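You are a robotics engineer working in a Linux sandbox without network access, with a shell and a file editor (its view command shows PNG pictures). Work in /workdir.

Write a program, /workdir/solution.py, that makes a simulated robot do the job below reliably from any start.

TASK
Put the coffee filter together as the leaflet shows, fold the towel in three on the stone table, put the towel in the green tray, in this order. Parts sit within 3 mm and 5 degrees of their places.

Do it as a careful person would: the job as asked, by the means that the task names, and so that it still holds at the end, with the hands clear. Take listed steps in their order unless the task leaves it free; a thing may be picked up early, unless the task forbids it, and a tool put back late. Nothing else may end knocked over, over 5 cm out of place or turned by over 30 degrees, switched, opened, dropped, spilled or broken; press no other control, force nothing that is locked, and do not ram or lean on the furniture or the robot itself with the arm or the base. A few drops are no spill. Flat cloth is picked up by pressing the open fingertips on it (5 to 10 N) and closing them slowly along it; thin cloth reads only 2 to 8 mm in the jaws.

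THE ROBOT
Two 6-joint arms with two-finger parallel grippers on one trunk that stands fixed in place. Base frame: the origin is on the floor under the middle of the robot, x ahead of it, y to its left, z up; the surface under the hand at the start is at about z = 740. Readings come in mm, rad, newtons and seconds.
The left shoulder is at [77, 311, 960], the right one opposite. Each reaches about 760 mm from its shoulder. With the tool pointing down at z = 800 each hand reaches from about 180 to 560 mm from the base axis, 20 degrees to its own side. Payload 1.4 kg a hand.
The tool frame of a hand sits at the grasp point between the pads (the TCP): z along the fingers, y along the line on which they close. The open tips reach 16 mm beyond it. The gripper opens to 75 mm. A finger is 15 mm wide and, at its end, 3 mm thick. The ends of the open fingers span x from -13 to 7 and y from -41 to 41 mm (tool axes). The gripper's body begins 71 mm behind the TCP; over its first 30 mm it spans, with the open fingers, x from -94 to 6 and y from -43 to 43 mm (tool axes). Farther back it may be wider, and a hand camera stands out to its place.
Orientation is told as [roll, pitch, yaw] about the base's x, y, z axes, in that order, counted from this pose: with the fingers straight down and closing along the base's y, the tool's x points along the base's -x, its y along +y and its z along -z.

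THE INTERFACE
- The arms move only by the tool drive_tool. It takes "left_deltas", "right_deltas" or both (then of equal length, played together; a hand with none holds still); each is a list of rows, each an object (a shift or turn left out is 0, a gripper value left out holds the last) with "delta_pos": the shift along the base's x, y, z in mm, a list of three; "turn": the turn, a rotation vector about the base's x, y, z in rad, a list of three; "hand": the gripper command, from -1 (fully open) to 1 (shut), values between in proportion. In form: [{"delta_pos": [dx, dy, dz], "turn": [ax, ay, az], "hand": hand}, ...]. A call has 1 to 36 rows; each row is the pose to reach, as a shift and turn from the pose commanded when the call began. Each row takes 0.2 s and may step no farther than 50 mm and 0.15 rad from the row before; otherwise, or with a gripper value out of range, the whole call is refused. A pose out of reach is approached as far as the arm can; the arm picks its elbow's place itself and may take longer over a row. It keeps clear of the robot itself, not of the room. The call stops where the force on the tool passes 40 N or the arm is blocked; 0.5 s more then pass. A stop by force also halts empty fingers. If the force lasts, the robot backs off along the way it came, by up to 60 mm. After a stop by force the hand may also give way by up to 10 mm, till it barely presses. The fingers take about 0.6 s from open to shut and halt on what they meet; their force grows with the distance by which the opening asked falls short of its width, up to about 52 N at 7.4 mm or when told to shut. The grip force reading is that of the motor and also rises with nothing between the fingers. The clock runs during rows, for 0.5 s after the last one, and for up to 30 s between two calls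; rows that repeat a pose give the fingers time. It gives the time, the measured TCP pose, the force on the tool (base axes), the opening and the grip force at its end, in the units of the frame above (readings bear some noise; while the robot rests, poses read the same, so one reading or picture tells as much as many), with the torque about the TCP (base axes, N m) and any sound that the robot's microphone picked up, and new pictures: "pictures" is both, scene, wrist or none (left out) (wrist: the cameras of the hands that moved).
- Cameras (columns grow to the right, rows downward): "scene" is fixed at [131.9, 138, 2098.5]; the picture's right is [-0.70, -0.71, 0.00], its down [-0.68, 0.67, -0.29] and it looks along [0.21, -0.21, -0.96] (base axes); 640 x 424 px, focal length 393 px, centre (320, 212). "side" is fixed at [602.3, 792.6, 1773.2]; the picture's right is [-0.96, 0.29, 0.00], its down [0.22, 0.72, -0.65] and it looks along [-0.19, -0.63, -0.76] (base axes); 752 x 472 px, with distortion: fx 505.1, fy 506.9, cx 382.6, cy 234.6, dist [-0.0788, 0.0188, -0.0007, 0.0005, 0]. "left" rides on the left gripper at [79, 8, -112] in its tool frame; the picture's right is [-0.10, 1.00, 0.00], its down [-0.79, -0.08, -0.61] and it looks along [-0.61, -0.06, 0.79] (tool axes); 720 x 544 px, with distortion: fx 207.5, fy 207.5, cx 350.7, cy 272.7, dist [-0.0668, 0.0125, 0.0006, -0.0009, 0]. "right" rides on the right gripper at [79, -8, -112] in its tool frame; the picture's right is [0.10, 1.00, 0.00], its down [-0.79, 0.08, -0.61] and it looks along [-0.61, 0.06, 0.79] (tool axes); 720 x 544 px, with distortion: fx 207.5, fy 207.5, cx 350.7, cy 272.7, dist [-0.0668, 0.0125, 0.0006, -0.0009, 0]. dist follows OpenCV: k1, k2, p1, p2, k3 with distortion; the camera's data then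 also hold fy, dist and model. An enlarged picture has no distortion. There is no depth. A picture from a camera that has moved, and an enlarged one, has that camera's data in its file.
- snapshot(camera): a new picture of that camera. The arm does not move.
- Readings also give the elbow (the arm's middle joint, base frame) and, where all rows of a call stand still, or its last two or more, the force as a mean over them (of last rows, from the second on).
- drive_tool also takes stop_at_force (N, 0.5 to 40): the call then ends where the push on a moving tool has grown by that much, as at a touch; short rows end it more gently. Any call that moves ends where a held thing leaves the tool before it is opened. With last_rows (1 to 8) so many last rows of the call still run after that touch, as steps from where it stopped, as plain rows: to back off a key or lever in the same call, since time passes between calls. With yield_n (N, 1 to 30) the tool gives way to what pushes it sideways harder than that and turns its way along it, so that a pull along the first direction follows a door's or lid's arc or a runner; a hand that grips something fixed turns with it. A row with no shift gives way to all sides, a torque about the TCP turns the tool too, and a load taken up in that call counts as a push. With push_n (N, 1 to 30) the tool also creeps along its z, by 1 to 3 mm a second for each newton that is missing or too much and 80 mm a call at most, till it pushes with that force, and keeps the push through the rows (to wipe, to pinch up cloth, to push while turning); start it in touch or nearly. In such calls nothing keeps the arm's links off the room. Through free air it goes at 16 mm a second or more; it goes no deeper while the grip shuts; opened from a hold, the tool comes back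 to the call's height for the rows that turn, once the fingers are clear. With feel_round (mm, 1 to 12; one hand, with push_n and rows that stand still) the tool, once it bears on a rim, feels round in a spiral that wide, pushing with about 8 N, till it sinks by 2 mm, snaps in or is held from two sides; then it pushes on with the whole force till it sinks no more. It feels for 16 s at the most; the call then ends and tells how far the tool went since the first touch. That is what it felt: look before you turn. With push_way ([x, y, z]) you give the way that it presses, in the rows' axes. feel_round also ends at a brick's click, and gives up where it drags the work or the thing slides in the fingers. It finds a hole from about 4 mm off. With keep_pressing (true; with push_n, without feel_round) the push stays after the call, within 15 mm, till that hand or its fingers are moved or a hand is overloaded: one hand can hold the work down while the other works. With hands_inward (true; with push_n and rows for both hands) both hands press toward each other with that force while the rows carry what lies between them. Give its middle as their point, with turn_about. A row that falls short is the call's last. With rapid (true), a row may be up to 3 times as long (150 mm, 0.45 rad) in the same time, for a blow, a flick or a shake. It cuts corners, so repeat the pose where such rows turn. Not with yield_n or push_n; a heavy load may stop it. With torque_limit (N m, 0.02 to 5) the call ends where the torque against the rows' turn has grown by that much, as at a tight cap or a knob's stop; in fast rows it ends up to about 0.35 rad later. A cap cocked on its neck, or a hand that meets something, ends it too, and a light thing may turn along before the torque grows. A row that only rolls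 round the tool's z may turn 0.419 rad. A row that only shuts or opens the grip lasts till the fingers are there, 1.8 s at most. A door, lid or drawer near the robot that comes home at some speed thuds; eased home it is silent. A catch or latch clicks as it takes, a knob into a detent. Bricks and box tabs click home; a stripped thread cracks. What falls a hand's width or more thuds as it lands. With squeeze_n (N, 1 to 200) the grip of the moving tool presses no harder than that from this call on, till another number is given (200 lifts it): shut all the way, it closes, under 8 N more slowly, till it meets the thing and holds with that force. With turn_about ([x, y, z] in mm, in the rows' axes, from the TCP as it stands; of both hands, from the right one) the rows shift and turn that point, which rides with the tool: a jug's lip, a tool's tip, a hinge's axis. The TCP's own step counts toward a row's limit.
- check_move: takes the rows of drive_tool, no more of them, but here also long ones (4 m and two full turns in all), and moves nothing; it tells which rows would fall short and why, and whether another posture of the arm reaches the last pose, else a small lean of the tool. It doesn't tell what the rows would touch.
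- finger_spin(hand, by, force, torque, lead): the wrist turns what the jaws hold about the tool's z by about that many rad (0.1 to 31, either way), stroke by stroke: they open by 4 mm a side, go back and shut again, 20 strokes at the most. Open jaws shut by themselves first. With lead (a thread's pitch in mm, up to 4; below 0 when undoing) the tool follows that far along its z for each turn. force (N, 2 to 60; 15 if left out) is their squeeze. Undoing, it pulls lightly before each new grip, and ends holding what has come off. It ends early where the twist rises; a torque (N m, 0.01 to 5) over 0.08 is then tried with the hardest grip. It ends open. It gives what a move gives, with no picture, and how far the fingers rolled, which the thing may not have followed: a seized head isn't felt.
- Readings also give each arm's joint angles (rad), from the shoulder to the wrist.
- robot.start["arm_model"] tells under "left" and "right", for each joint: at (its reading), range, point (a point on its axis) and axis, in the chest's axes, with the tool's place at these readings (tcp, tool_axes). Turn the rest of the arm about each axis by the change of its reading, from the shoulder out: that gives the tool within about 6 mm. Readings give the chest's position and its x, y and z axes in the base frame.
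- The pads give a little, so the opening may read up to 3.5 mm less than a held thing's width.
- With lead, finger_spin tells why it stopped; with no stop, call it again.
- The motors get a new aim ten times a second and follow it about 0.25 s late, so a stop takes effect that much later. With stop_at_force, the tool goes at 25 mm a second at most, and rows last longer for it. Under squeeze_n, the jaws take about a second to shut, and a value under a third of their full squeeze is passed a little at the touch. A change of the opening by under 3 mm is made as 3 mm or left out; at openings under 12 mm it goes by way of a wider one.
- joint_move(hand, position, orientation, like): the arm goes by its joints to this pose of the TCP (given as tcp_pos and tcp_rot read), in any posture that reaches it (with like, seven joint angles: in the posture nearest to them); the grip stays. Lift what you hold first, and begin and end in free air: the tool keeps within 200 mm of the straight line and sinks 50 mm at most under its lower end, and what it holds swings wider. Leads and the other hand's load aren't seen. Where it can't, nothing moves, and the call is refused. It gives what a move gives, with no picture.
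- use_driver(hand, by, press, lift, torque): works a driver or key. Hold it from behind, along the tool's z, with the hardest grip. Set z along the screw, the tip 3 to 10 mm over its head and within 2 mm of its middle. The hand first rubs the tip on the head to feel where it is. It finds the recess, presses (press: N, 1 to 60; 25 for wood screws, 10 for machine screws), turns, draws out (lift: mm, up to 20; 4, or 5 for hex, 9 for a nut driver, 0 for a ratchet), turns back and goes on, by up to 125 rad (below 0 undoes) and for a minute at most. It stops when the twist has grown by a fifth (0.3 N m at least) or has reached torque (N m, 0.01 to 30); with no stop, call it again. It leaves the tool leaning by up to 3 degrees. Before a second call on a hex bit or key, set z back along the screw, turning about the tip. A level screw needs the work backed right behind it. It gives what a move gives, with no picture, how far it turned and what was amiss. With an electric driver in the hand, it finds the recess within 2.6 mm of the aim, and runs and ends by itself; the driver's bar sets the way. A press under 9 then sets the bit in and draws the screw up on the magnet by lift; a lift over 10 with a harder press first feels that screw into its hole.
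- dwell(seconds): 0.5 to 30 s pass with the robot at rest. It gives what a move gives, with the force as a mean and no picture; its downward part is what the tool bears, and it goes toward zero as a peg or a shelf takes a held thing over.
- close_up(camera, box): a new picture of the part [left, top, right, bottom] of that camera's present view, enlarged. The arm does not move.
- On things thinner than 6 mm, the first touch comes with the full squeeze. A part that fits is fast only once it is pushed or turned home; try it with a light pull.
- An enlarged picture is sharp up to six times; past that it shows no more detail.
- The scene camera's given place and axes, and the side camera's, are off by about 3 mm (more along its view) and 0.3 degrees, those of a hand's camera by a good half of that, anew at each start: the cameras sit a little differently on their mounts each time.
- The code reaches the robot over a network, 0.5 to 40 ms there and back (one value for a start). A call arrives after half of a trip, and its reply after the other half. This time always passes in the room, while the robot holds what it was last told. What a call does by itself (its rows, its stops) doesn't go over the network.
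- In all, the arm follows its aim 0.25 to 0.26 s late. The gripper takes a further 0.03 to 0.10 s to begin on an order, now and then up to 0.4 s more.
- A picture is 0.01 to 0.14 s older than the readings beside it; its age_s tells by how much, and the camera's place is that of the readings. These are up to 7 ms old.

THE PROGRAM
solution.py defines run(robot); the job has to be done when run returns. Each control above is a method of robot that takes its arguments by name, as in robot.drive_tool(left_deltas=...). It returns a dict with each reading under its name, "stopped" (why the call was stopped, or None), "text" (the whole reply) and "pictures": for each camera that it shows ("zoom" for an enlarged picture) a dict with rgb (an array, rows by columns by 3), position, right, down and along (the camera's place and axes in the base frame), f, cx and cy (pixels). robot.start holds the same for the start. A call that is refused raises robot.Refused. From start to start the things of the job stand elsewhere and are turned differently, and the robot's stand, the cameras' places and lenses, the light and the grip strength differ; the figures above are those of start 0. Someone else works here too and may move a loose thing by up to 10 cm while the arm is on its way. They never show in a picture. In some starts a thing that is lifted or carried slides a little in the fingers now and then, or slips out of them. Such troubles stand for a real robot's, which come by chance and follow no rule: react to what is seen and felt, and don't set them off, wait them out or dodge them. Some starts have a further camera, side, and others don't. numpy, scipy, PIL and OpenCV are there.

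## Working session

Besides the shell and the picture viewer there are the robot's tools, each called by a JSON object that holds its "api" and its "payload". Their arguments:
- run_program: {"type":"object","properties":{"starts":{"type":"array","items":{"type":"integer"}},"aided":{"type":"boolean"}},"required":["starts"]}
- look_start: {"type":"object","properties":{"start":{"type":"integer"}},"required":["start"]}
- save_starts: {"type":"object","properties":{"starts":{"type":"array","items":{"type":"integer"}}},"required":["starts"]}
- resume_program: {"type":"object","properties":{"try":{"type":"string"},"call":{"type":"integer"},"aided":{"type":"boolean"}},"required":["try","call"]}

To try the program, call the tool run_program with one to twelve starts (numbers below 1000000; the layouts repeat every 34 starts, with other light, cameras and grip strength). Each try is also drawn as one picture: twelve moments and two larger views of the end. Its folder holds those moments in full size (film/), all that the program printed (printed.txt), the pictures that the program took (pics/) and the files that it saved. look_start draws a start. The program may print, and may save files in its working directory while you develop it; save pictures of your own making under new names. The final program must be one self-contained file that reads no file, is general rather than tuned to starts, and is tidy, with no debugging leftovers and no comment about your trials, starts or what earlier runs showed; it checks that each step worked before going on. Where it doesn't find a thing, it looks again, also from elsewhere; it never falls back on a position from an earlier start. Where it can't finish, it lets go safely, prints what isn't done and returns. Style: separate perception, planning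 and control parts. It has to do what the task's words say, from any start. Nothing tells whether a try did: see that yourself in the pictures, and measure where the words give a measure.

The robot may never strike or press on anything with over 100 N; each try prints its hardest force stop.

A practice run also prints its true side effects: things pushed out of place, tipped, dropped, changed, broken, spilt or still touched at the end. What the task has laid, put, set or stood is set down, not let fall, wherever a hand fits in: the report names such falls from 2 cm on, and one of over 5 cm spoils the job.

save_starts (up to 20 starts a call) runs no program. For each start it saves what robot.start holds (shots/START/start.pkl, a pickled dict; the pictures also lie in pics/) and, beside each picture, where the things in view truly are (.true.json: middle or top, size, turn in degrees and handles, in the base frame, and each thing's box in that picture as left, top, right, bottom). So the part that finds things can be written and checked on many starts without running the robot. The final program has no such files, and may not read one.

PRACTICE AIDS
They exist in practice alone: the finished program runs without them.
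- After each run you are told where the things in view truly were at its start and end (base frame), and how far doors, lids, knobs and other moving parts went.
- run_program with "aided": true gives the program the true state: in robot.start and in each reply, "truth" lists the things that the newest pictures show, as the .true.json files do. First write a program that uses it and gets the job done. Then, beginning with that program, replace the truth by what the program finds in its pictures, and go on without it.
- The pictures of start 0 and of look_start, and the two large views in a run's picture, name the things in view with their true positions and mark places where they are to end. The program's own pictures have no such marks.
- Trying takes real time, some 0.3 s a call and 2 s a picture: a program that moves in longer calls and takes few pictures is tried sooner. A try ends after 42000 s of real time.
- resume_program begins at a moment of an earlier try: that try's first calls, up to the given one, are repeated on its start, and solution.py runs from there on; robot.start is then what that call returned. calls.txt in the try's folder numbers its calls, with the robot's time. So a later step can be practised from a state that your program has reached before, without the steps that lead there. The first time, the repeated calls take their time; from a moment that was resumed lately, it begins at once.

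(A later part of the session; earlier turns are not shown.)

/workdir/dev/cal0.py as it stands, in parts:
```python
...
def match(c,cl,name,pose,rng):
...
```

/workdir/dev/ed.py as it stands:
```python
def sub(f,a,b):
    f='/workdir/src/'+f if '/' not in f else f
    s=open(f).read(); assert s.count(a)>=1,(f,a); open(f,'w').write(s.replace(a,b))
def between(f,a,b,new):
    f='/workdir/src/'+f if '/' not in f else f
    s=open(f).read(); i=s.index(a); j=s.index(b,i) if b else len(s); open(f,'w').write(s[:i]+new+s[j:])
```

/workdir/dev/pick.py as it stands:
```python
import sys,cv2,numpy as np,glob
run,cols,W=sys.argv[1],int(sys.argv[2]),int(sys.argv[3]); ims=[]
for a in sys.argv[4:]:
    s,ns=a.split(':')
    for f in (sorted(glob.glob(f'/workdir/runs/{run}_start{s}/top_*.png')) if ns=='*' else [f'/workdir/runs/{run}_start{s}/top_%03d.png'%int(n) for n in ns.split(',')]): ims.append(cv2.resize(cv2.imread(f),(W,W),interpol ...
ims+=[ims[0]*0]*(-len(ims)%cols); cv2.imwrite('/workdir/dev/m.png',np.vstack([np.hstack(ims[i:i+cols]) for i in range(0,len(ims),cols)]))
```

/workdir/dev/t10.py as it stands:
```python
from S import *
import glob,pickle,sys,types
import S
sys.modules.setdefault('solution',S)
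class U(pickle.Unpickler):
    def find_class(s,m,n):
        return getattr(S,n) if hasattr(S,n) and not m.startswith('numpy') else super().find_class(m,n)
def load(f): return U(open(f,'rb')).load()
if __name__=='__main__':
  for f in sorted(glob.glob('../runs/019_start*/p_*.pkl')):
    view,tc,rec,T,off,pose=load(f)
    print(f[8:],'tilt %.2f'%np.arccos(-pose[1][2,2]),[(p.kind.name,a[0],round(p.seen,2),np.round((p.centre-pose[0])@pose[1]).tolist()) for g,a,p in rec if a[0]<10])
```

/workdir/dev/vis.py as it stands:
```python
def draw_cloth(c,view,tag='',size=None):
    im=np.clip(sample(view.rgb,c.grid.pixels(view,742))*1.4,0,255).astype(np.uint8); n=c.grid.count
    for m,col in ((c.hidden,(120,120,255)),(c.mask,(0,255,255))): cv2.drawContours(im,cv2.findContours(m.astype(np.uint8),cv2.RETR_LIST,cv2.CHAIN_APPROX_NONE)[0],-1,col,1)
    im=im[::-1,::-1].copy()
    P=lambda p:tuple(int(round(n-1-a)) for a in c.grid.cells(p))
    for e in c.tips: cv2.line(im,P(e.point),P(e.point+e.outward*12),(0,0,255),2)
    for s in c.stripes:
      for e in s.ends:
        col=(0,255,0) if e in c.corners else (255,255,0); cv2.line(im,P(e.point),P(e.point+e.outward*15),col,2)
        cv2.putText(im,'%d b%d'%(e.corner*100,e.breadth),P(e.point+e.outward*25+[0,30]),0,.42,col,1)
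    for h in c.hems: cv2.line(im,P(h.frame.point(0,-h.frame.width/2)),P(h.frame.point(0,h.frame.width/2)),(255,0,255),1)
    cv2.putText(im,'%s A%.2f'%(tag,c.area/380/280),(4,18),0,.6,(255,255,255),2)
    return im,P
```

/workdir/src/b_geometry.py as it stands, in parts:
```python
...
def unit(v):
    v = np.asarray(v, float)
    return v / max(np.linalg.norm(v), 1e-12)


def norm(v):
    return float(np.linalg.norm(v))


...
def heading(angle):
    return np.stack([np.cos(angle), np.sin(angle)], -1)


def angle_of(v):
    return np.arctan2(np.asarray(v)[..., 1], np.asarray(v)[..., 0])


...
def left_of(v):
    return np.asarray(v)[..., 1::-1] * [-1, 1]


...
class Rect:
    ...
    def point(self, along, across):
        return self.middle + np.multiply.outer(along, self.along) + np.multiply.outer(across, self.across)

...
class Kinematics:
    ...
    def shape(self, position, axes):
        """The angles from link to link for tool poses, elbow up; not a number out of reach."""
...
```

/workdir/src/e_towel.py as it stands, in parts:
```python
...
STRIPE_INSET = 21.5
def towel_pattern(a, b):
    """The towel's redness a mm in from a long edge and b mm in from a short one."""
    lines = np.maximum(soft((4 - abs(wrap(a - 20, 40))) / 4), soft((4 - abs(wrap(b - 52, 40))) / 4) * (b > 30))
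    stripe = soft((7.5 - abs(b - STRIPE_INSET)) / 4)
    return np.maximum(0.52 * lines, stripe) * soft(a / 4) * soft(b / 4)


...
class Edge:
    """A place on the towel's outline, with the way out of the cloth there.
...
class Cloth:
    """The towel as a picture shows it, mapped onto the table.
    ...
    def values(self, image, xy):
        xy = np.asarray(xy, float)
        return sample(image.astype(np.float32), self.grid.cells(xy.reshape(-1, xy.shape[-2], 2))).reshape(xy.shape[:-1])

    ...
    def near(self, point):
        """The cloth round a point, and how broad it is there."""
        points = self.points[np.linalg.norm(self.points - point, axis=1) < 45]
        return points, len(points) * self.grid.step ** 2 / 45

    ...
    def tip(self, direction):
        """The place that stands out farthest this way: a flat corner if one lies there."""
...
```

View /workdir/dev/m.png

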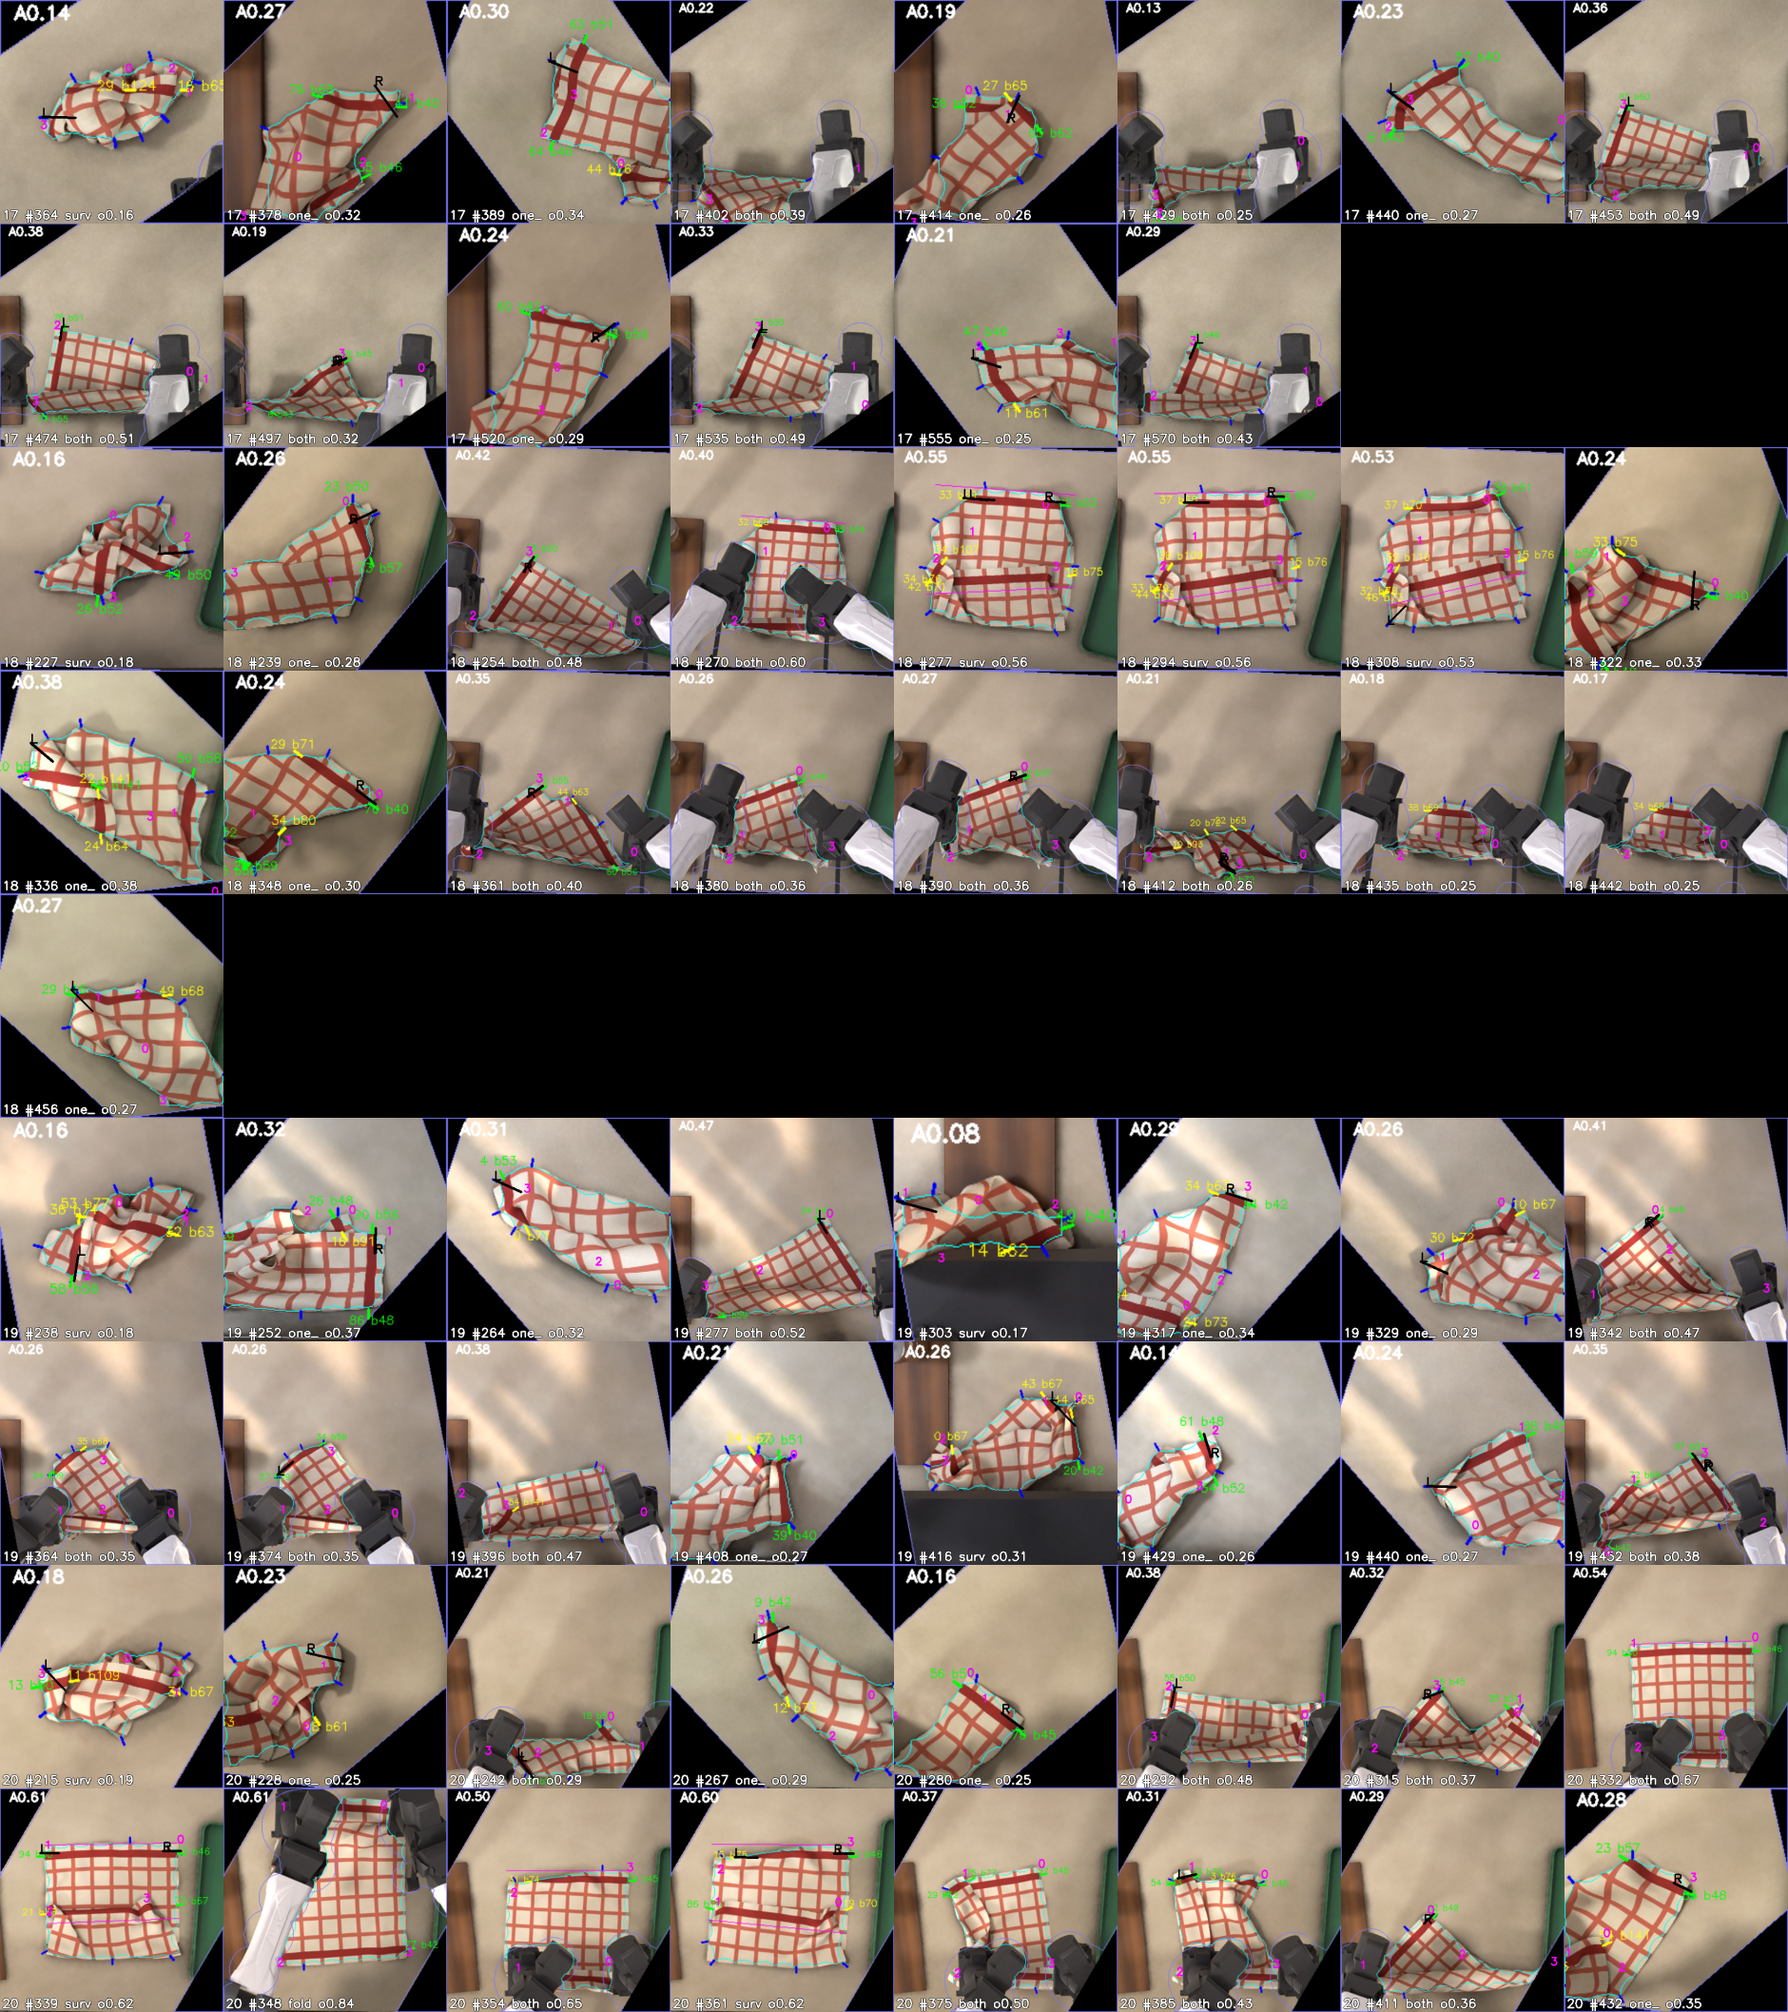

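```bash
cd /workdir; f(){ awk -v a=$2 -v b=$3 '{ if (match($0,/#[0-9]+/)) {n=substr($0,RSTART+1,RLENGTH-1)+0}; if (n>=a && n<=b) print }' runs/031_start$1/log.txt | sed "s/{'push_n.*}/PUSH/; s/F\[[^]]*\]//g; s/; the commanded pose.*//" | cut -c1-170; }; f 19 277 303; echo; f 27 345 372; grep -E "STEP|NOTE|FILTERFAIL|left the tool" runs/031_start27/log.txt | head -20 | cut -c1-200
```

```text
LOOK #277 both [[-66, -105, 1], [-264, -248, 51], [-191, 63, 1], [-221, 192, 11]] [335, 249, 324, 132] 0.52 800.0 hems [] 
#279 t=307/689 l[2] [249.7, 165.4, 796.2]  op 45.1 
#280 t=309/695 l[5] [251.0, 165.3, 953.8]  op 45.1 
#281 t=313/715 l[19] [420.9, -103.8, 770.9]  op 39.2 
#282 t=314/718 l[1] [430.0, -109.6, 770.4]  op 39.2 
#283 t=319/743 l[16] [420.5, -128.6, 764.4]  op 0.7 PUSH
PINCH #283 left flat V1 b49 w40 op 0.7 tilt 0.35 err [11.8  2.9  0.9]
#285 t=324/763 l[20] [391.5, 90.5, 1159.2]  op 0.7 r[20] [409.6, -103.6, 1165.7]  op 1.5 
#286 t=324/765 l[1] [396.8, 89.7, 1163.9]  op 0.7 r[1] [402.0, -105.0, 1165.4]  op 1.5 
#287 t=325/768 l[1] [397.1, 101.8, 1165.7]  op 0.7 r[1] [406.4, -115.3, 1166.1]  op 1.5 
#288 t=326/772 l[1] [396.0, 111.5, 1167.0]  op 0.7 r[1] [405.8, -125.3, 1166.0]  op 1.5 
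#289 t=327/775 l[1] [395.1, 125.4, 1164.8]  op 0.7 r[1] [406.3, -138.9, 1165.9]  op 1.5 
#290 t=328/778 l[1] [396.6, 132.2, 1167.2]  op 0.7 r[1] [407.4, -147.0, 1166.1]  op 1.5 
#291 t=328/780 l[1] [397.7, 139.1, 1167.7]  op 0.7 r[1] [408.8, -152.8, 1166.9]  op 1.5 
SPREAD #293 195 288 {'left': (0, 45, 0.7), 'right': (1, 21, 1.5)} [(281, 2.7), (293, 4.9)] hang 362 of 407
#294 t=335/805 l[24] [248.1, 122.4, 865.4]  op 0.4 r[24] [258.1, -160.8, 865.7]  op 1.5 
#295 t=337/815 l[9] [231.5, 241.6, 1017.3]  op 0.4  stops so far: 1, the hardest at 41 N stopped in row 9 (right hand): the force on the tool passed its limit at 41 N (th
#296 t=338/822 l[4] [236.2, 263.1, 1028.5]  op 0.4  stops so far: 1, the hardest at 41 N
#297 t=340/828 r[4] [282.5, -121.2, 892.5]  op 0.0  stops so far: 1, the hardest at 41 N
#298 t=341/834 l[3] [184.3, 339.9, 1036.4]  op 0.4  stops so far: 1, the hardest at 41 N
#299 t=345/856 r[17] [373.0, 36.8, 1230.7]  op 0.0  stops so far: 1, the hardest at 41 N
#300 t=348/872 r[12] [183.4, -328.7, 1035.7]  op 0.0  stops so far: 1, the hardest at 41 N
LOOK #303 surv [[-292, 314, 271], [-280, 399, 3], [-301, 224, 14], [-358, 361, -18]] [300, 281, 176, 151] 0.17 1024.0 hems [] 

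#346 t=454/1037 l[14] [466.4, 78.2, 1147.9]  op 2.0 r[14] [486.1, -150.6, 1140.9]  op 4.1 
#347 t=455/1040 l[1] [466.4, 80.4, 1153.1]  op 2.0 r[1] [485.7, -151.4, 1148.5]  op 4.1 
SPREAD #349 233 229 {'left': (3, 22, 2.0), 'right': (2, 20, 4.1)} [(234, 3.9)] hang 346 of 408
#351 t=461/1067 l[23] [312.5, 64.8, 866.6]  op 2.0 r[23] [326.8, -163.7, 863.8]  op 4.1 
LOOK #353 both [[-47, 47, 1], [-162, -207, 2], [-264, -121, 89], [-248, 99, 95]] [227, 279, 159, 222] 0.51 873.0 hems [] 
#354 t=464/1077 r[2] [331.7, -169.2, 861.4]  op 44.5 
#355 t=465/1081 r[4] [332.3, -170.7, 950.6]  op 44.5 
#356 t=467/1088 r[7] [161.4, -324.6, 1026.5]  op 44.5 
#357 t=471/1100 l[14] [405.9, 5.9, 1216.2]  op 2.0 
#358 t=474/1110 r[1] [161.0, -324.3, 1027.1]  op 0.0 
HANG #360 est 481 true 447 {'left': (3, 19, 2.0)}
#361 t=479/1126 l[13] [204.2, 187.6, 954.7]  op 2.0 
#363 t=481/1135 r[9] [360.0, -6.4, 941.7]  op 75.1 
LOOK #365 one_ [[-260, 117, 3], [-239, 92, 4], [-304, 182, 2], [-337, 234, 182]] [227, 32, 110, 190] 0.26 950.0 hems [] 
#366 t=485/1150 r[11] [170.2, -319.9, 1023.5]  op 75.1 
#367 t=487/1156 l[5] [196.3, 192.3, 786.8]  op 2.0 
#368 t=488/1161 l[2] [202.5, 188.6, 784.2]  op 45.2 
#369 t=490/1168 l[6] [207.7, 184.8, 952.5]  op 45.2 
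#370 t=492/1171 l[8] [170.3, 323.1, 1031.4]  op 45.2 
TROUBLE #372 the towel is not to be seen run>from_table>survey
STEP survey []  built 0 ['cup', 'chamber', 'plunger', 'lid']
STEP relocate ['cup'] True built 0 ['cup', 'chamber', 'plunger', 'lid']
#113 t=131/202 l[8] [378.3, 323.5, 906.6] F[0.0, 0.9, 0.1] op 0.0  stopped in row 4 (left hand): the held thing left the tool; the commanded pose is now the measured one
STEP add ['chamber'] False built 1 ['plunger', 'lid']
FILTERFAIL a part of the filter is not to be found upright
NOTE #258 END 0 {} cup [394. 252. 777.] 0
#266 t=324/497 l[16] [442.2, 32.7, 758.0] F[0.0, 1.3, 3.8] op 13.9 r[16] [456.2, -132.2, 758.4] F[-0.3, 0.7, 5.1] op 12.6 {'push_n': 7.0, 'push_way': [0, 0, -1], 'squeeze_n': 15.0} stopped in row 14 (
```

```bash
cd /workdir; g(){ grep -E "^(LOOK|SPREAD|PINCH) #($2)" runs/031_start$1/log.txt | sed 's/hems.*//; s/\[(.*)\]//' | cut -c1-150; }; g 10 '36[0-9]|37[0-9]|38[0-9]|39[0-9]'; echo; g 19 '34[0-9]|35[0-9]|36[0-9]'; echo; g 9 '30[0-9]|31[0-9]'; echo; g 18 '36[0-9]|37[0-9]|380'; ls runs/031_start{10,19,9,18}/pics | grep -c side; for s in 9 10 18 19; do ls shots/$s/pics | grep side.png; done; python3 dev/pick.py 031 4 441 10:366,384 19:342,364 9:302,319 18:361,380
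```

```text
SPREAD #363 370 352 {'left': (3, 58, 2.6), 'right': (1, 43, 8.6)}  hang 244 of 282
LOOK #366 both [[-139, 2, 6], [-233, -177, 77], [-68, -6, 1], [-221, 158, 1]] [175, 215, 250, 224] 0.44 821.0 
PINCH #372 right flat V3 b47 w44 op 2.1 tilt 0.13 err [ 3.3  1.  -1.3]
SPREAD #381 195 276 {'left': (3, 55, 2.6), 'right': (2, 7, 1.8)}  hang 306 of 405
LOOK #384 both [[-193, 159, 3], [-82, 40, 1], [-254, -137, 110], [-228, 117, 37]] [64, 163, 270, 266] 0.39 871.0 
SPREAD #389 276 281 {'left': (3, 58, 2.6), 'right': (2, 7, 1.8)}  hang 303 of 407
LOOK #392 both [[-244, 229, 17], [-59, 28, 1], [-254, -138, 107], [-224, 120, 43]] [114, 273, 278, 267] 0.42 873.0 

LOOK #342 both [[-50, 52, 1], [-241, 207, 32], [-144, 23, 4], [-243, -196, 28]] [316, 247, 209, 242] 0.47 802.0 
PINCH #348 right flat V1 b49 w40 op 0.0 tilt 0.13 err [ 4.3 -1.5 -2.1]
PINCH #352 right flat V1 b49 w40 op 2.2 tilt 0.14 err [ 2.3  0.8 -1.4]
SPREAD #360 195 239 {'left': (1, 23, 3.3), 'right': (0, 6, 1.9)}  hang 319 of 405
LOOK #364 both [[-244, -125, 97], [-228, 133, 101], [-229, 34, 1], [-115, 27, 1]] [222, 259, 140, 114] 0.35 873.0 

LOOK #302 both [[-134, -62, 1], [-263, -206, 45], [-100, 118, 1], [-226, 169, 39]] [253, 197, 365, 141] 0.44 811.0 
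PINCH #308 left flat V3 b48 w44 op 2.1 tilt 0.22 err [3.7 3.  0.2]
SPREAD #315 195 219 {'left': (2, 123, 2.1), 'right': (1, 14, 2.1)}  hang 258 of 407
LOOK #319 both [[-116, -119, 1], [-262, -108, 109], [-197, 116, 21], [-278, 130, 10]] [298, 182, 250, 83] 0.38 858.0 

LOOK #361 both [[-245, -183, 53], [-144, -18, 1], [-284, 173, 27], [-95, 51, 1]] [284, 200, 239, 227] 0.4 802.0 
PINCH #368 right flat V3 b55 w44 op 2.4 tilt 0.23 err [4.  2.5 2.4]
SPREAD #376 195 244 {'left': (2, 46, 2.4), 'right': (3, 16, 1.9)}  hang 304 of 405
LOOK #380 both [[-69, -32, 6], [-233, 87, 1], [-289, 111, 118], [-236, -122, 105]] [214, 202, 132, 240] 0.36 871.0 
8
000_side.png
000_side.png
000_side.png
000_side.png
```

View /workdir/dev/m.png

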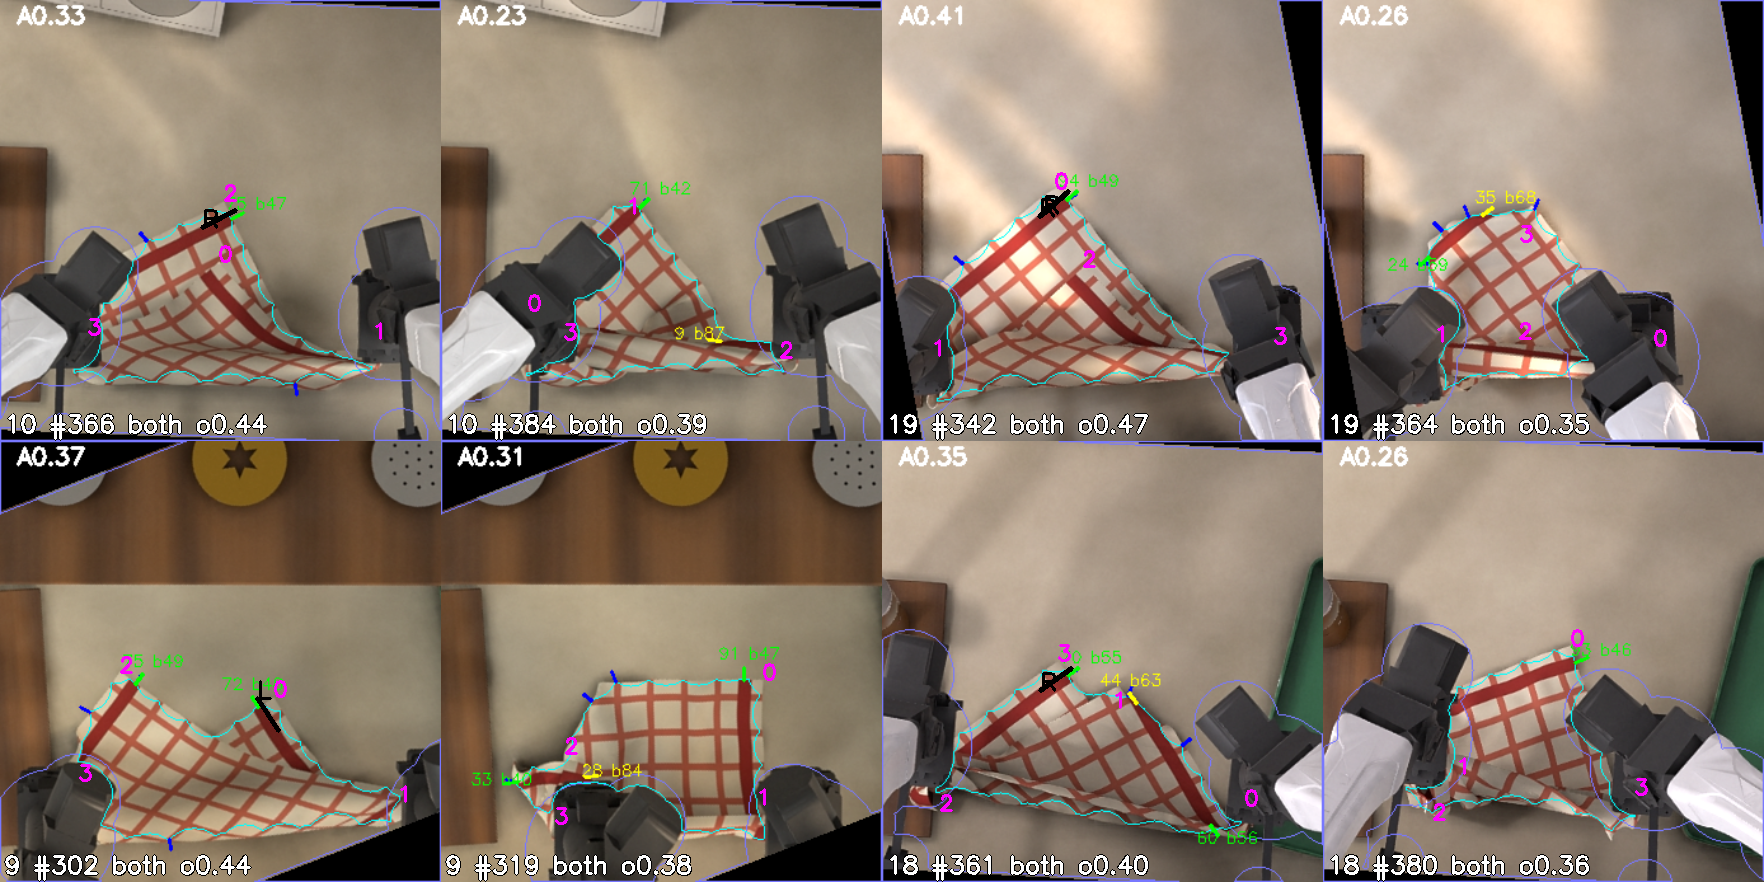

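```bash
cd /workdir/dev; cat > t27.py <<'E'
import glob,re,ast,cv2,numpy as np,sys
rows={True:[],False:[]}
for d in sorted(glob.glob('/workdir/runs/029_start*')+glob.glob('/workdir/runs/031_start*')):
    ev=[l for l in open(d+'/log.txt') if re.match('LOOK|SPREAD|HANG',l)]
    for a,b,c,e in zip(ev,ev[1:],ev[2:],ev[3:]):
        if not(a.startswith('SPREAD') and ' both' in b and c.startswith('SPREAD') and ' both' in e): continue
        H=lambda l:ast.literal_eval(l[l.index('{'):l.index('}')+1])
        ha,hc=H(a),H(c)
        if len(ha)<2 or len(hc)<2: continue
        if (ha['left'][0]-ha['right'][0])%2 or {hc['left'][0],hc['right'][0]} not in ({0,1},{2,3}): continue
        op=float(re.search(r'\] ([\d.]+) [\d.]+ hems',e).group(1)); n=int(b.split()[1][1:])
        im=cv2.imread(d+'/top_%03d.png'%n)[110:430,30:420].copy(); cv2.putText(im,'%s #%d %s o%.2f'%(d.split('/')[-1].replace('_start',' '),n,a.split()[3],op),(4,20),0,.7,(0,255,255),2)
        rows[op>.55].append(im)
out=[]
for k in (True,False):
    r=rows[k]+[rows[k][0]*0]*(-len(rows[k])%5); out+=[np.hstack(r[i:i+5]) for i in range(0,len(r),5)]
cv2.imwrite('m.png',np.vstack(out)); print({k:len(v) for k,v in rows.items()})
E
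python3 t27.py
```

```text
{True: 12, False: 16}
```

View /workdir/dev/m.png

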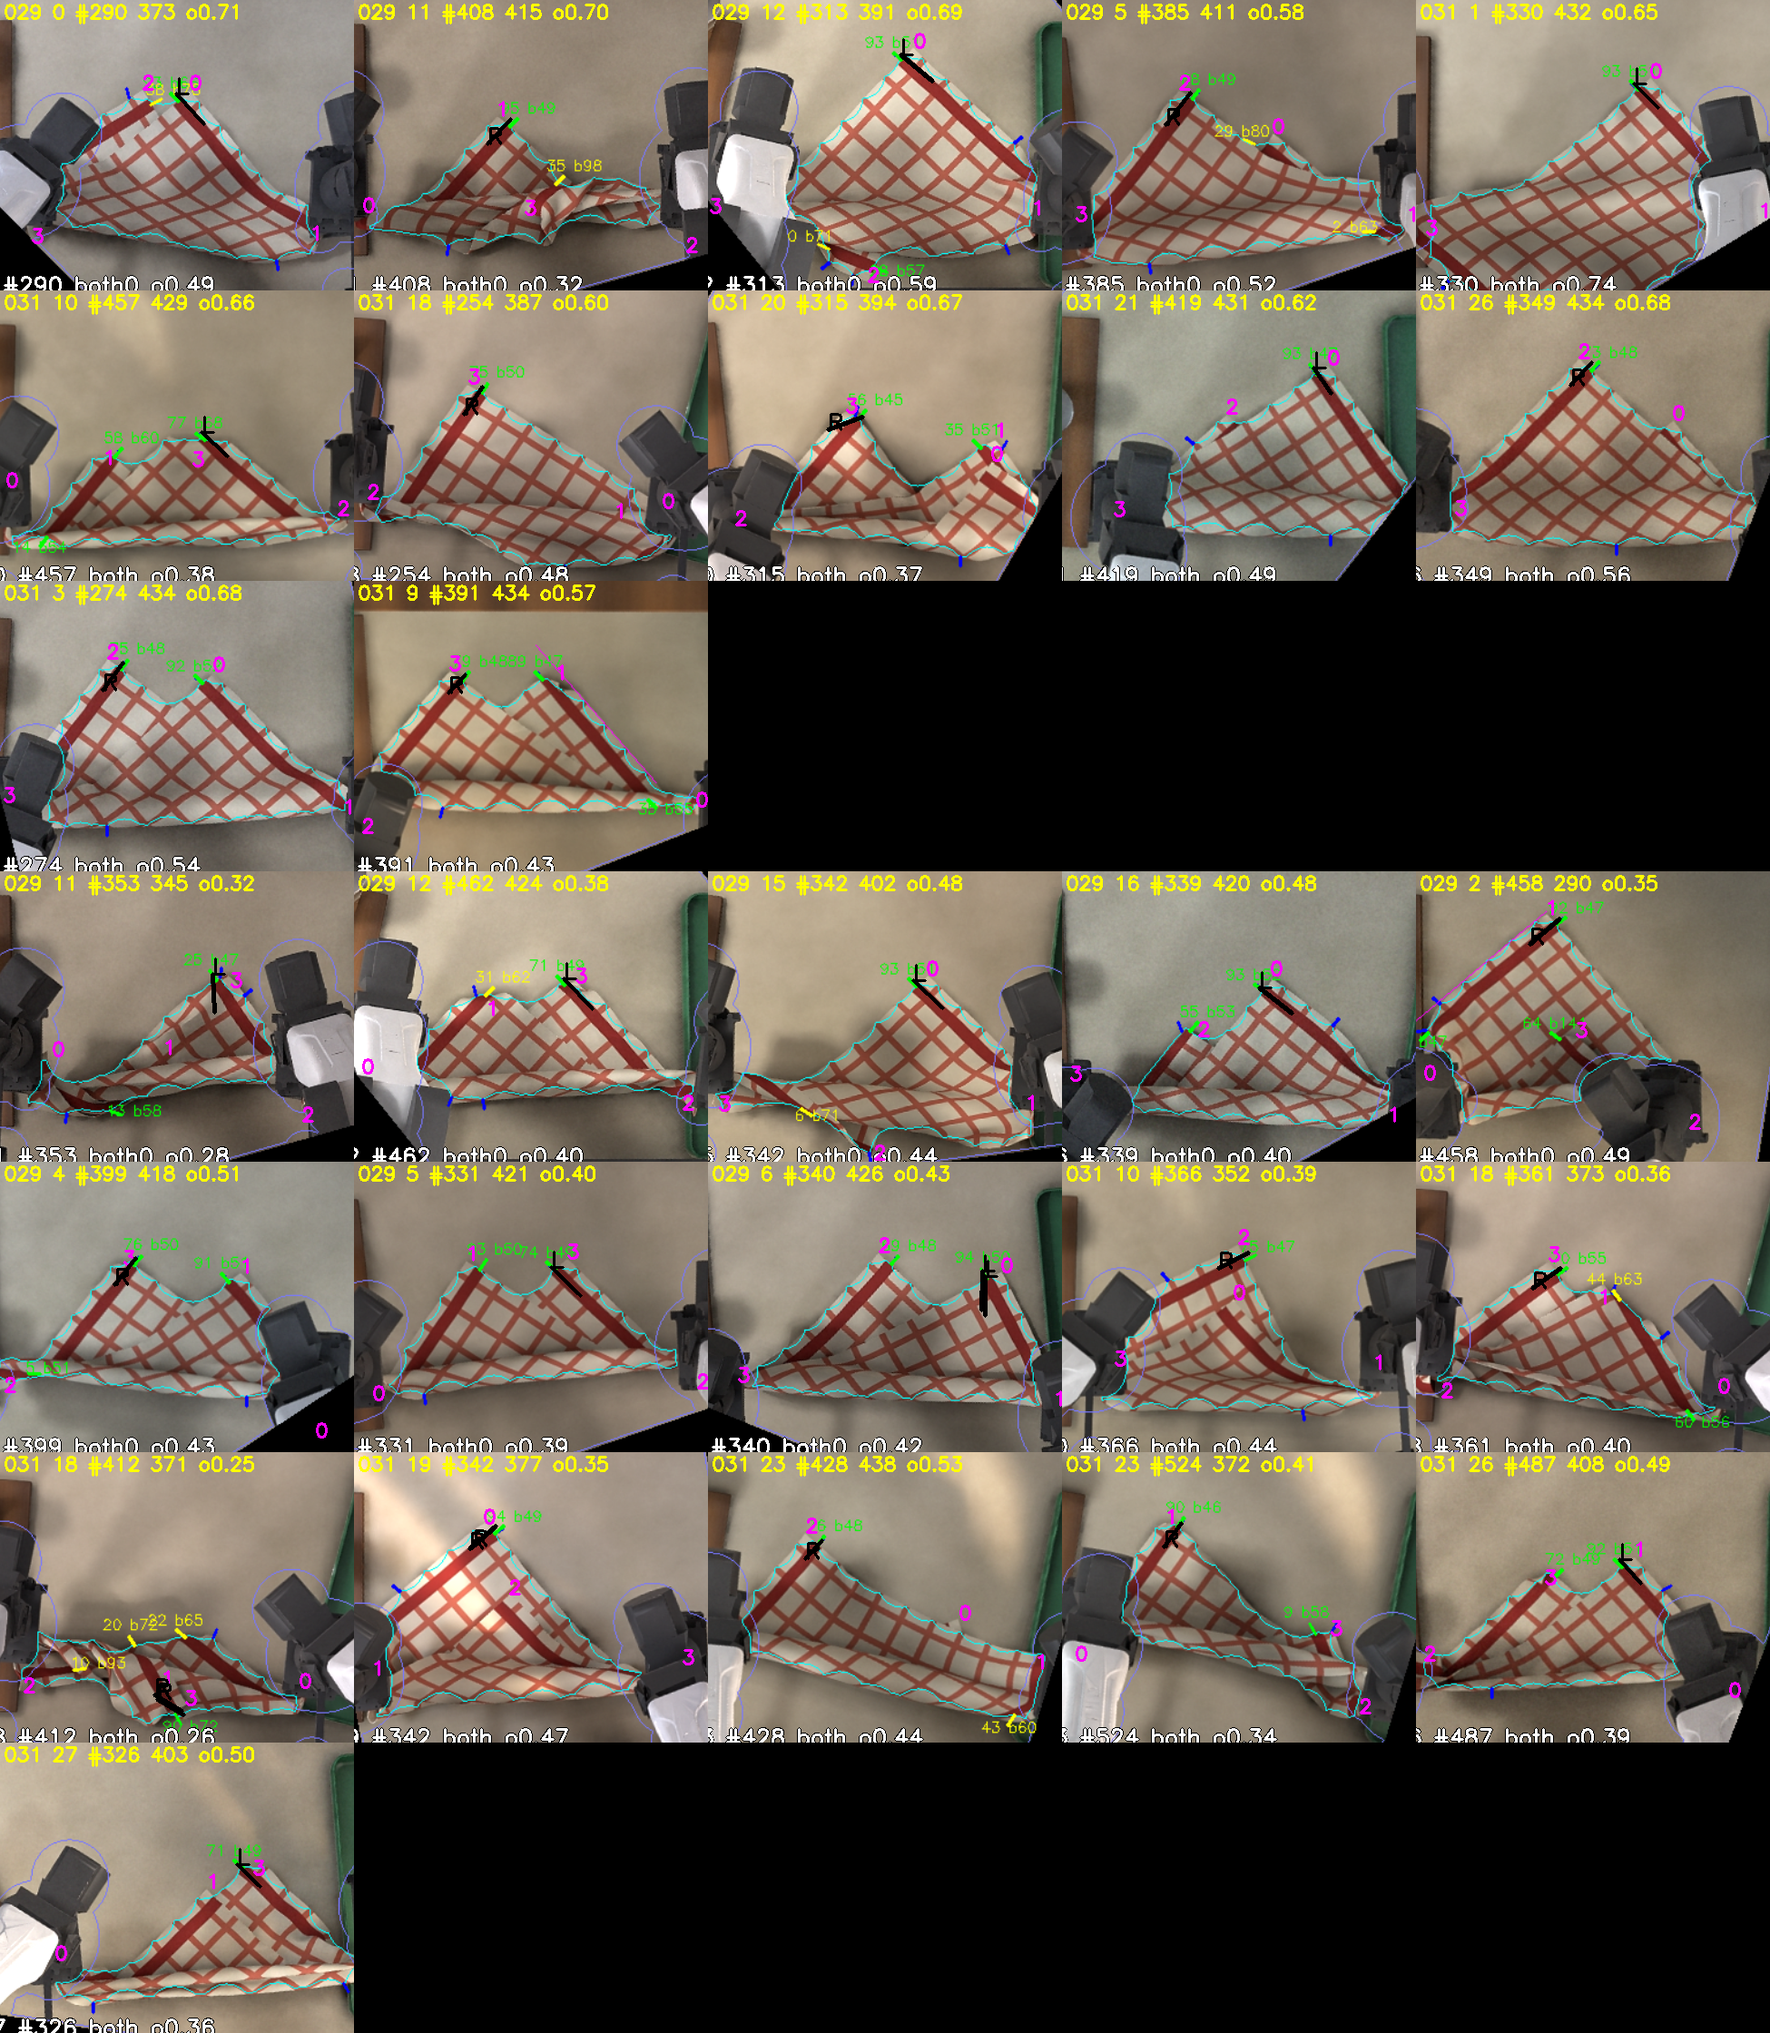

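```bash
cd /workdir; for d in runs/028_start*; do echo -n "${d##*start}: "; grep -E "^LAY|^PINCH" $d/log.txt | awk '/^PINCH/{if(p!=1)printf "| "; p=1} /^LAY/{p=0; printf "%s/%s/%s ", $3,$6,$8}'; echo; done | cut -c1-330
```

```text
0: | fling/433/0.55 slow/445/0.55 | fling/432/0.47 fast/444/0.52 | slow/231/0.66 shake/233/0.67 fling/228/0.62 fast/232/0.6 
1: | slow/374/0.31 fast/380/0.32 | fling/365/0.32 slow/360/0.33 | fast/372/0.3 slow/373/0.27 
10: | fling/383/0.25 fast/390/0.27 | shake/231/0.59 fast/234/0.59 fling/234/0.62 slow/228/0.61 | fast/403/0.32 fling/411/0.27 | fast/403/0.3 fling/410/0.2 
11: | fast/434/0.38 slow/426/0.41 | fast/227/0.61 slow/227/0.62 fling/227/0.62 shake/227/0.62 | slow/437/0.39 fast/429/0.35 | shake/277/0.75 fling/279/0.72 fast/278/0.71 slow/279/0.76 
12: | fast/407/0.46 fling/417/0.37 | fast/432/0.54 fling/445/0.55 | shake/246/0.6 fast/242/0.61 slow/243/0.67 fling/244/0.61 
2: | fling/398/0.62 slow/390/0.64 | shake/279/0.72 fast/284/0.7 fling/277/0.68 slow/284/0.74 | slow/433/0.39 fling/447/0.38 | slow/430/0.4 fling/437/0.39 | 
4: | slow/433/0.56 | fling/441/0.54 slow/435/0.55 | fast/211/0.59 fling/214/0.61 slow/216/0.65 shake/213/0.62 
5: | 
6: | slow/374/0.37 fast/366/0.34 | slip// | fling/322/0.35 fast/315/0.34 | fling/249/0.33 slow/251/0.42 fast/246/0.38 shake/239/0.41 
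7: | slow/333/0.28 fling/327/0.27 | 
8: | fast/396/0.37 fling/406/0.36 | slow/210/0.49 shake/214/0.51 fling/209/0.53 slip// | slow/399/0.58 fast/391/0.54 | 
9: | fling/432/0.29 slow/437/0.3 | fast/393/0.29 fling/397/0.33 | slow/331/0.3 fast/336/0.27 | fling/347/0.31 fast/353/0.32 | 
```

```bash
cd /workdir; for d in runs/031_start*; do s=${d##*start}; awk -v s=$s '/^LOOK/{t=$3; n=$2} /^PINCH/ && $4!="tip" {print s,n,t,$2,$3,$4,$5,$9,$11,$13,$14,$15,$16}' $d/log.txt; done > /tmp/p.txt; echo MISS; awk '$8<0.6' /tmp/p.txt | column -c 200; echo; awk '$6=="flat"{k=$3" tilt"int($9/0.15); n[k]++; ok[k]+=($8>0.6)} END{for(k in n) print k, ok[k]"/"n[k]}' /tmp/p.txt | sort | column -c 200; awk '$6=="flat"{print $8}' /tmp/p.txt | sort -n | tr '\n' ' '
```

```text
MISS

0.0 0.0 0.0 0.0 0.0 0.0 0.0 0.0 0.0 0.0 0.0 0.0 0.0 0.0 0.0 0.0 0.0 0.0 0.0 0.0 0.0 0.0 0.0 0.0 0.7 1.0 1.5 1.7 1.8 1.9 1.9 1.9 1.9 1.9 1.9 1.9 1.9 1.9 1.9 1.9 2.0 2.0 2.0 2.1 2.1 2.1 2.1 2.1 2.1 2.1 2.1 2.1 2.1 2.1 2.1 2.2 2.2 2.2 2.2 2.2 2.2 2.2 2.2 2.2 2.2 2.2 2.3 2.3 2.3 2.3 2.4 2.4 2.4 2.4 2.4 2.4 2.5 2.5 2.6 2.6 2.6 2.6 2.6 2.6 2.7 2.7 2.7 2.7 2.9 2.9 3.0 3.0 3.0 3.3 3.6 3.6 3.8 3.8 4.4 4.6 5.4 6.2 6.8 7.5 bash: column: command not found
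bash: column: command not found
```

```bash
cd /workdir; awk '$8<0.6' /tmp/p.txt | paste - - ; awk '$6=="flat"{k=$3"_t"int($9/0.15); n[k]++; ok[k]+=($8>0.6)} END{for(k in n) print k, ok[k]"/"n[k]}' /tmp/p.txt | sort | tr '\n' ';'
```

```text
1 #294 both #299 right flat V2 0.0 0.10 [ 2.7 13.5 -2.3]	1 #294 both #304 right flat V2 0.0 0.09 [ 0.9 11.2 -2.2]
10 #418 both #424 left flat V0 0.0 0.28 [6.4 4.5 5.3] 	10 #418 both #429 left flat V0 0.0 0.28 [7.8 8.7 5.2] 
17 #497 both #503 right flat V0 0.0 0.11 [ 2.4 -13. 0.	17 #497 both #508 right flat V0 0.0 0.12 [ 1.7 -2.5 2.9]
17 #535 both #540 left flat V1 0.0 0.41 [ 0.8 9. -0.4]	17 #535 both #544 left flat V1 0.0 0.25 [-0.4 9.4 -1.2] 
18 #277 surv #281 left end V- 0.0 0.12 [ 1.5 0.7 -2.9]	18 #412 both #418 right flat V1 0.0 0.27 [-9.6 6.3 3.5] 
19 #342 both #348 right flat V1 0.0 0.13 [ 4.3 -1.5 -2.1]	19 #452 both #458 right flat V3 0.0 0.10 [ -1.2 -13.1 -3.
19 #452 both #463 right flat V3 0.0 0.10 [ 0.8 -14.4 -2.3]	20 #242 both #248 left end V- 0.0 0.13 [2.6 1.3 2.8] 
20 #242 both #253 left end V- 0.0 0.12 [2.1 1.1 3.3] 	21 #349 both #354 right flat V2 0.0 0.15 [ -1.1 -15.7 -3.1]
21 #349 both #359 right flat V2 0.0 0.14 [ -3.1 -13.1 -2.2]	21 #383 both #389 left flat V2 0.0 0.17 [ 4. 13.6 0.4]
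21 #383 both #393 left flat V2 0.0 0.16 [ 4. 10.3 0.7]	23 #453 surv #457 left flat V2 0.0 0.29 [ 7.7 5.5 -6.8]
23 #582 both #587 right flat V2 0.0 0.10 [-1.6 -5.4 -1.2] 	23 #611 both #617 left flat V0 0.0 0.17 [ 1. 3.7 -5.3]
3 #299 surv #302 right flat V0 0.0 0.13 [ 4.2 -3.8 -3.3]	3 #299 surv #307 right flat V0 0.0 0.11 [-1.4 -0.6 -2. ]
9 #329 both #335 right flat V3 0.0 0.11 [-0.3 -0.9 -1.9] 	9 #356 both #362 left flat V1 0.0 0.15 [ 0.2 -9.1 -0.9]
9 #356 both #367 left flat V1 0.0 0.08 [ -2.1 -10.9 -1.7]	
both_t0 10/21;both_t1 10/19;both_t2 5/6;both_t3 3/3;one__t0 8/8;one__t1 1/1;one__t2 2/2;surv_t0 23/25;surv_t1 14/15;surv_t2 4/4;
```

```bash
cd /workdir/dev; cat t24.py | head -20; cat > /tmp/p.py <<'E'
from ed import *
between('e_towel.py',"    def corner_at(","    def tip(",'''    def pattern_fit(self, point, outward, size):
        """How well a square of this size fits a corner's pattern, with the stripe ending at the point.

        Also gives the side of the stripe on which the cloth then lies.
        """
        a, b = (v.ravel() for v in np.meshgrid(np.arange(3.0, size, 2.5), np.r_[3:11:2.5, 33:size:2.5]))
        pattern = towel_pattern(a, b)
        pattern = unit(pattern - pattern.mean())
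        poses = list(itertools.product((1, -1), np.arange(-0.2, 0.21, 3.5 / size), (-4, -2, 0, 2, 4), (-2, 0, 2)))
        hand, turn, inward, aside = np.array(poses, float).T[..., None]
        out = heading(angle_of(outward) + turn)
        xy = point - out * (a + inward)[..., None] + left_of(out) * (hand * (b - STRIPE_INSET + aside))[..., None]
        red = np.minimum(self.values(self.red, xy), 0.6)
        red -= red.mean(axis=1, keepdims=True)
        scores = red @ pattern / (np.linalg.norm(red, axis=1) + 0.2)
        return float(scores.max()), left_of(outward) * hand[scores.argmax(), 0]

    def corner_at(self, point, outward):
        return Edge(point, outward, max(self.near(point)[1], 40), *self.pattern_fit(point, outward, 68))

    def uncovered(self, corner):
        """How far the pattern runs on from a corner unbroken by another layer, from 0 to 1."""
        return self.pattern_fit(corner.point, corner.outward, 130)[0]

''')
E
PYTHONPATH=. python3 /tmp/p.py; cat > t28.py <<'E'
from S import *
from t10 import load
items="029 0 290,029 5 385,031 10 457,031 3 274,031 9 391,029 12 462,029 16 339,029 4 399,029 5 331,029 6 340,031 18 361,031 26 487,031 9 302,031 10 418,031 10 366,031 19 342,029 2 458,031 27 326,031 18 254,031 21 419,031 23 428,031 20 315".split(',')
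for it in items:
    r,s,n=it.split(); v,t,slabs,toff,origin,count,tc,lane,tag=load(f'/workdir/runs/{r}_start{s}/look_{n}.pkl')
    c=Cloth(v,lane.point(-90,0),260.,tc,lambda xy:np.zeros(xy.shape[:-1],bool),lambda xy:np.zeros(xy.shape[:-1],bool)); C=np.array(t['own_corners'])+toff
    t0=time.time(); print(it,[(int(np.linalg.norm(C[:,:2]-e.point,axis=1).argmin()),int(100*e.corner),*[int(100*c.pattern_fit(e.point,e.outward,z)[0]) for z in (110,130,150)]) for e in c.corners if e.corner>.45],'%.2f'%(time.time()-t0))
E
python3 t28.py
```

```text
from t10 import *
exec(open('vis.py').read())
ims=[]
for n in map(int,sys.argv[2:]):
    v,t,slabs,off,org,cnt,tc,lane,tag=load('../runs/%s/look_%03d.pkl'%(sys.argv[1],n)); half=(cnt-1)*.75
    b=Rect(slabs['board'][:2],slabs['board'][2],*BOARD_SIZE)
    c=Cloth(v,org+half,half,tc,lambda xy:b.distance(xy)<4,lambda xy:xy[...,0]<-1e9); ims.append(cv2.resize(draw_cloth(c,v,str(n))[0],(360,360)))
    print(n,[(int(s.length),int(s.bend),len(s.ends)) for s in c.stripes],[(int(h.frame.width),int(h.overhang)) for h in c.hems])
save_montage(ims,5)
029 0 290 [(0, 92, 88, 76, 59)] 0.17
029 5 385 [(2, 61, 69, 67, 57)] 0.13
031 10 457 [(3, 72, 61, 50, 36), (1, 60, 25, 23, 16)] 0.26
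031 3 274 [(0, 91, 92, 87, 74), (2, 67, 59, 45, 38)] 0.25
031 9 391 [(1, 86, 57, 51, 34), (3, 71, 75, 65, 52), (2, 54, 47, 45, 43)] 0.41
029 12 462 [(3, 66, 54, 47, 35)] 0.12
029 16 339 [(0, 92, 91, 83, 72), (2, 56, 25, 23, 14)] 0.26
029 4 399 [(3, 72, 57, 44, 32), (1, 89, 80, 72, 55)] 0.26
029 5 331 [(1, 90, 87, 81, 65), (3, 66, 28, 29, 24)] 0.26
029 6 340 [(2, 62, 38, 25, 21), (0, 92, 89, 83, 66)] 0.26
031 18 361 [(0, 60, 60, 61, 55), (3, 68, 42, 34, 23)] 0.30
031 26 487 [(3, 63, 23, 30, 25), (1, 90, 86, 77, 63), (1, 64, 51, 41, 31)] 0.38
031 9 302 [(2, 68, 66, 56, 41), (3, 61, 65, 58, 43), (0, 72, 26, 25, 16)] 0.39
031 10 418 [(3, 76, 62, 50, 36), (1, 61, 23, 17, 12)] 0.24
031 10 366 [(2, 69, 48, 39, 31)] 0.12
031 19 342 [(0, 91, 85, 71, 60)] 0.13
029 2 458 [(1, 91, 93, 93, 89), (3, 63, 31, 29, 18), (3, 65, 77, 74, 59)] 0.40
031 27 326 [(3, 63, 41, 32, 28)] 0.14
031 18 254 [(3, 68, 77, 73, 61)] 0.14
031 21 419 [(0, 91, 93, 90, 80)] 0.13
031 23 428 [(2, 70, 73, 64, 50), (1, 68, 33, 33, 28)] 0.27
031 20 315 [(3, 52, 45, 38, 29)] 0.13
```

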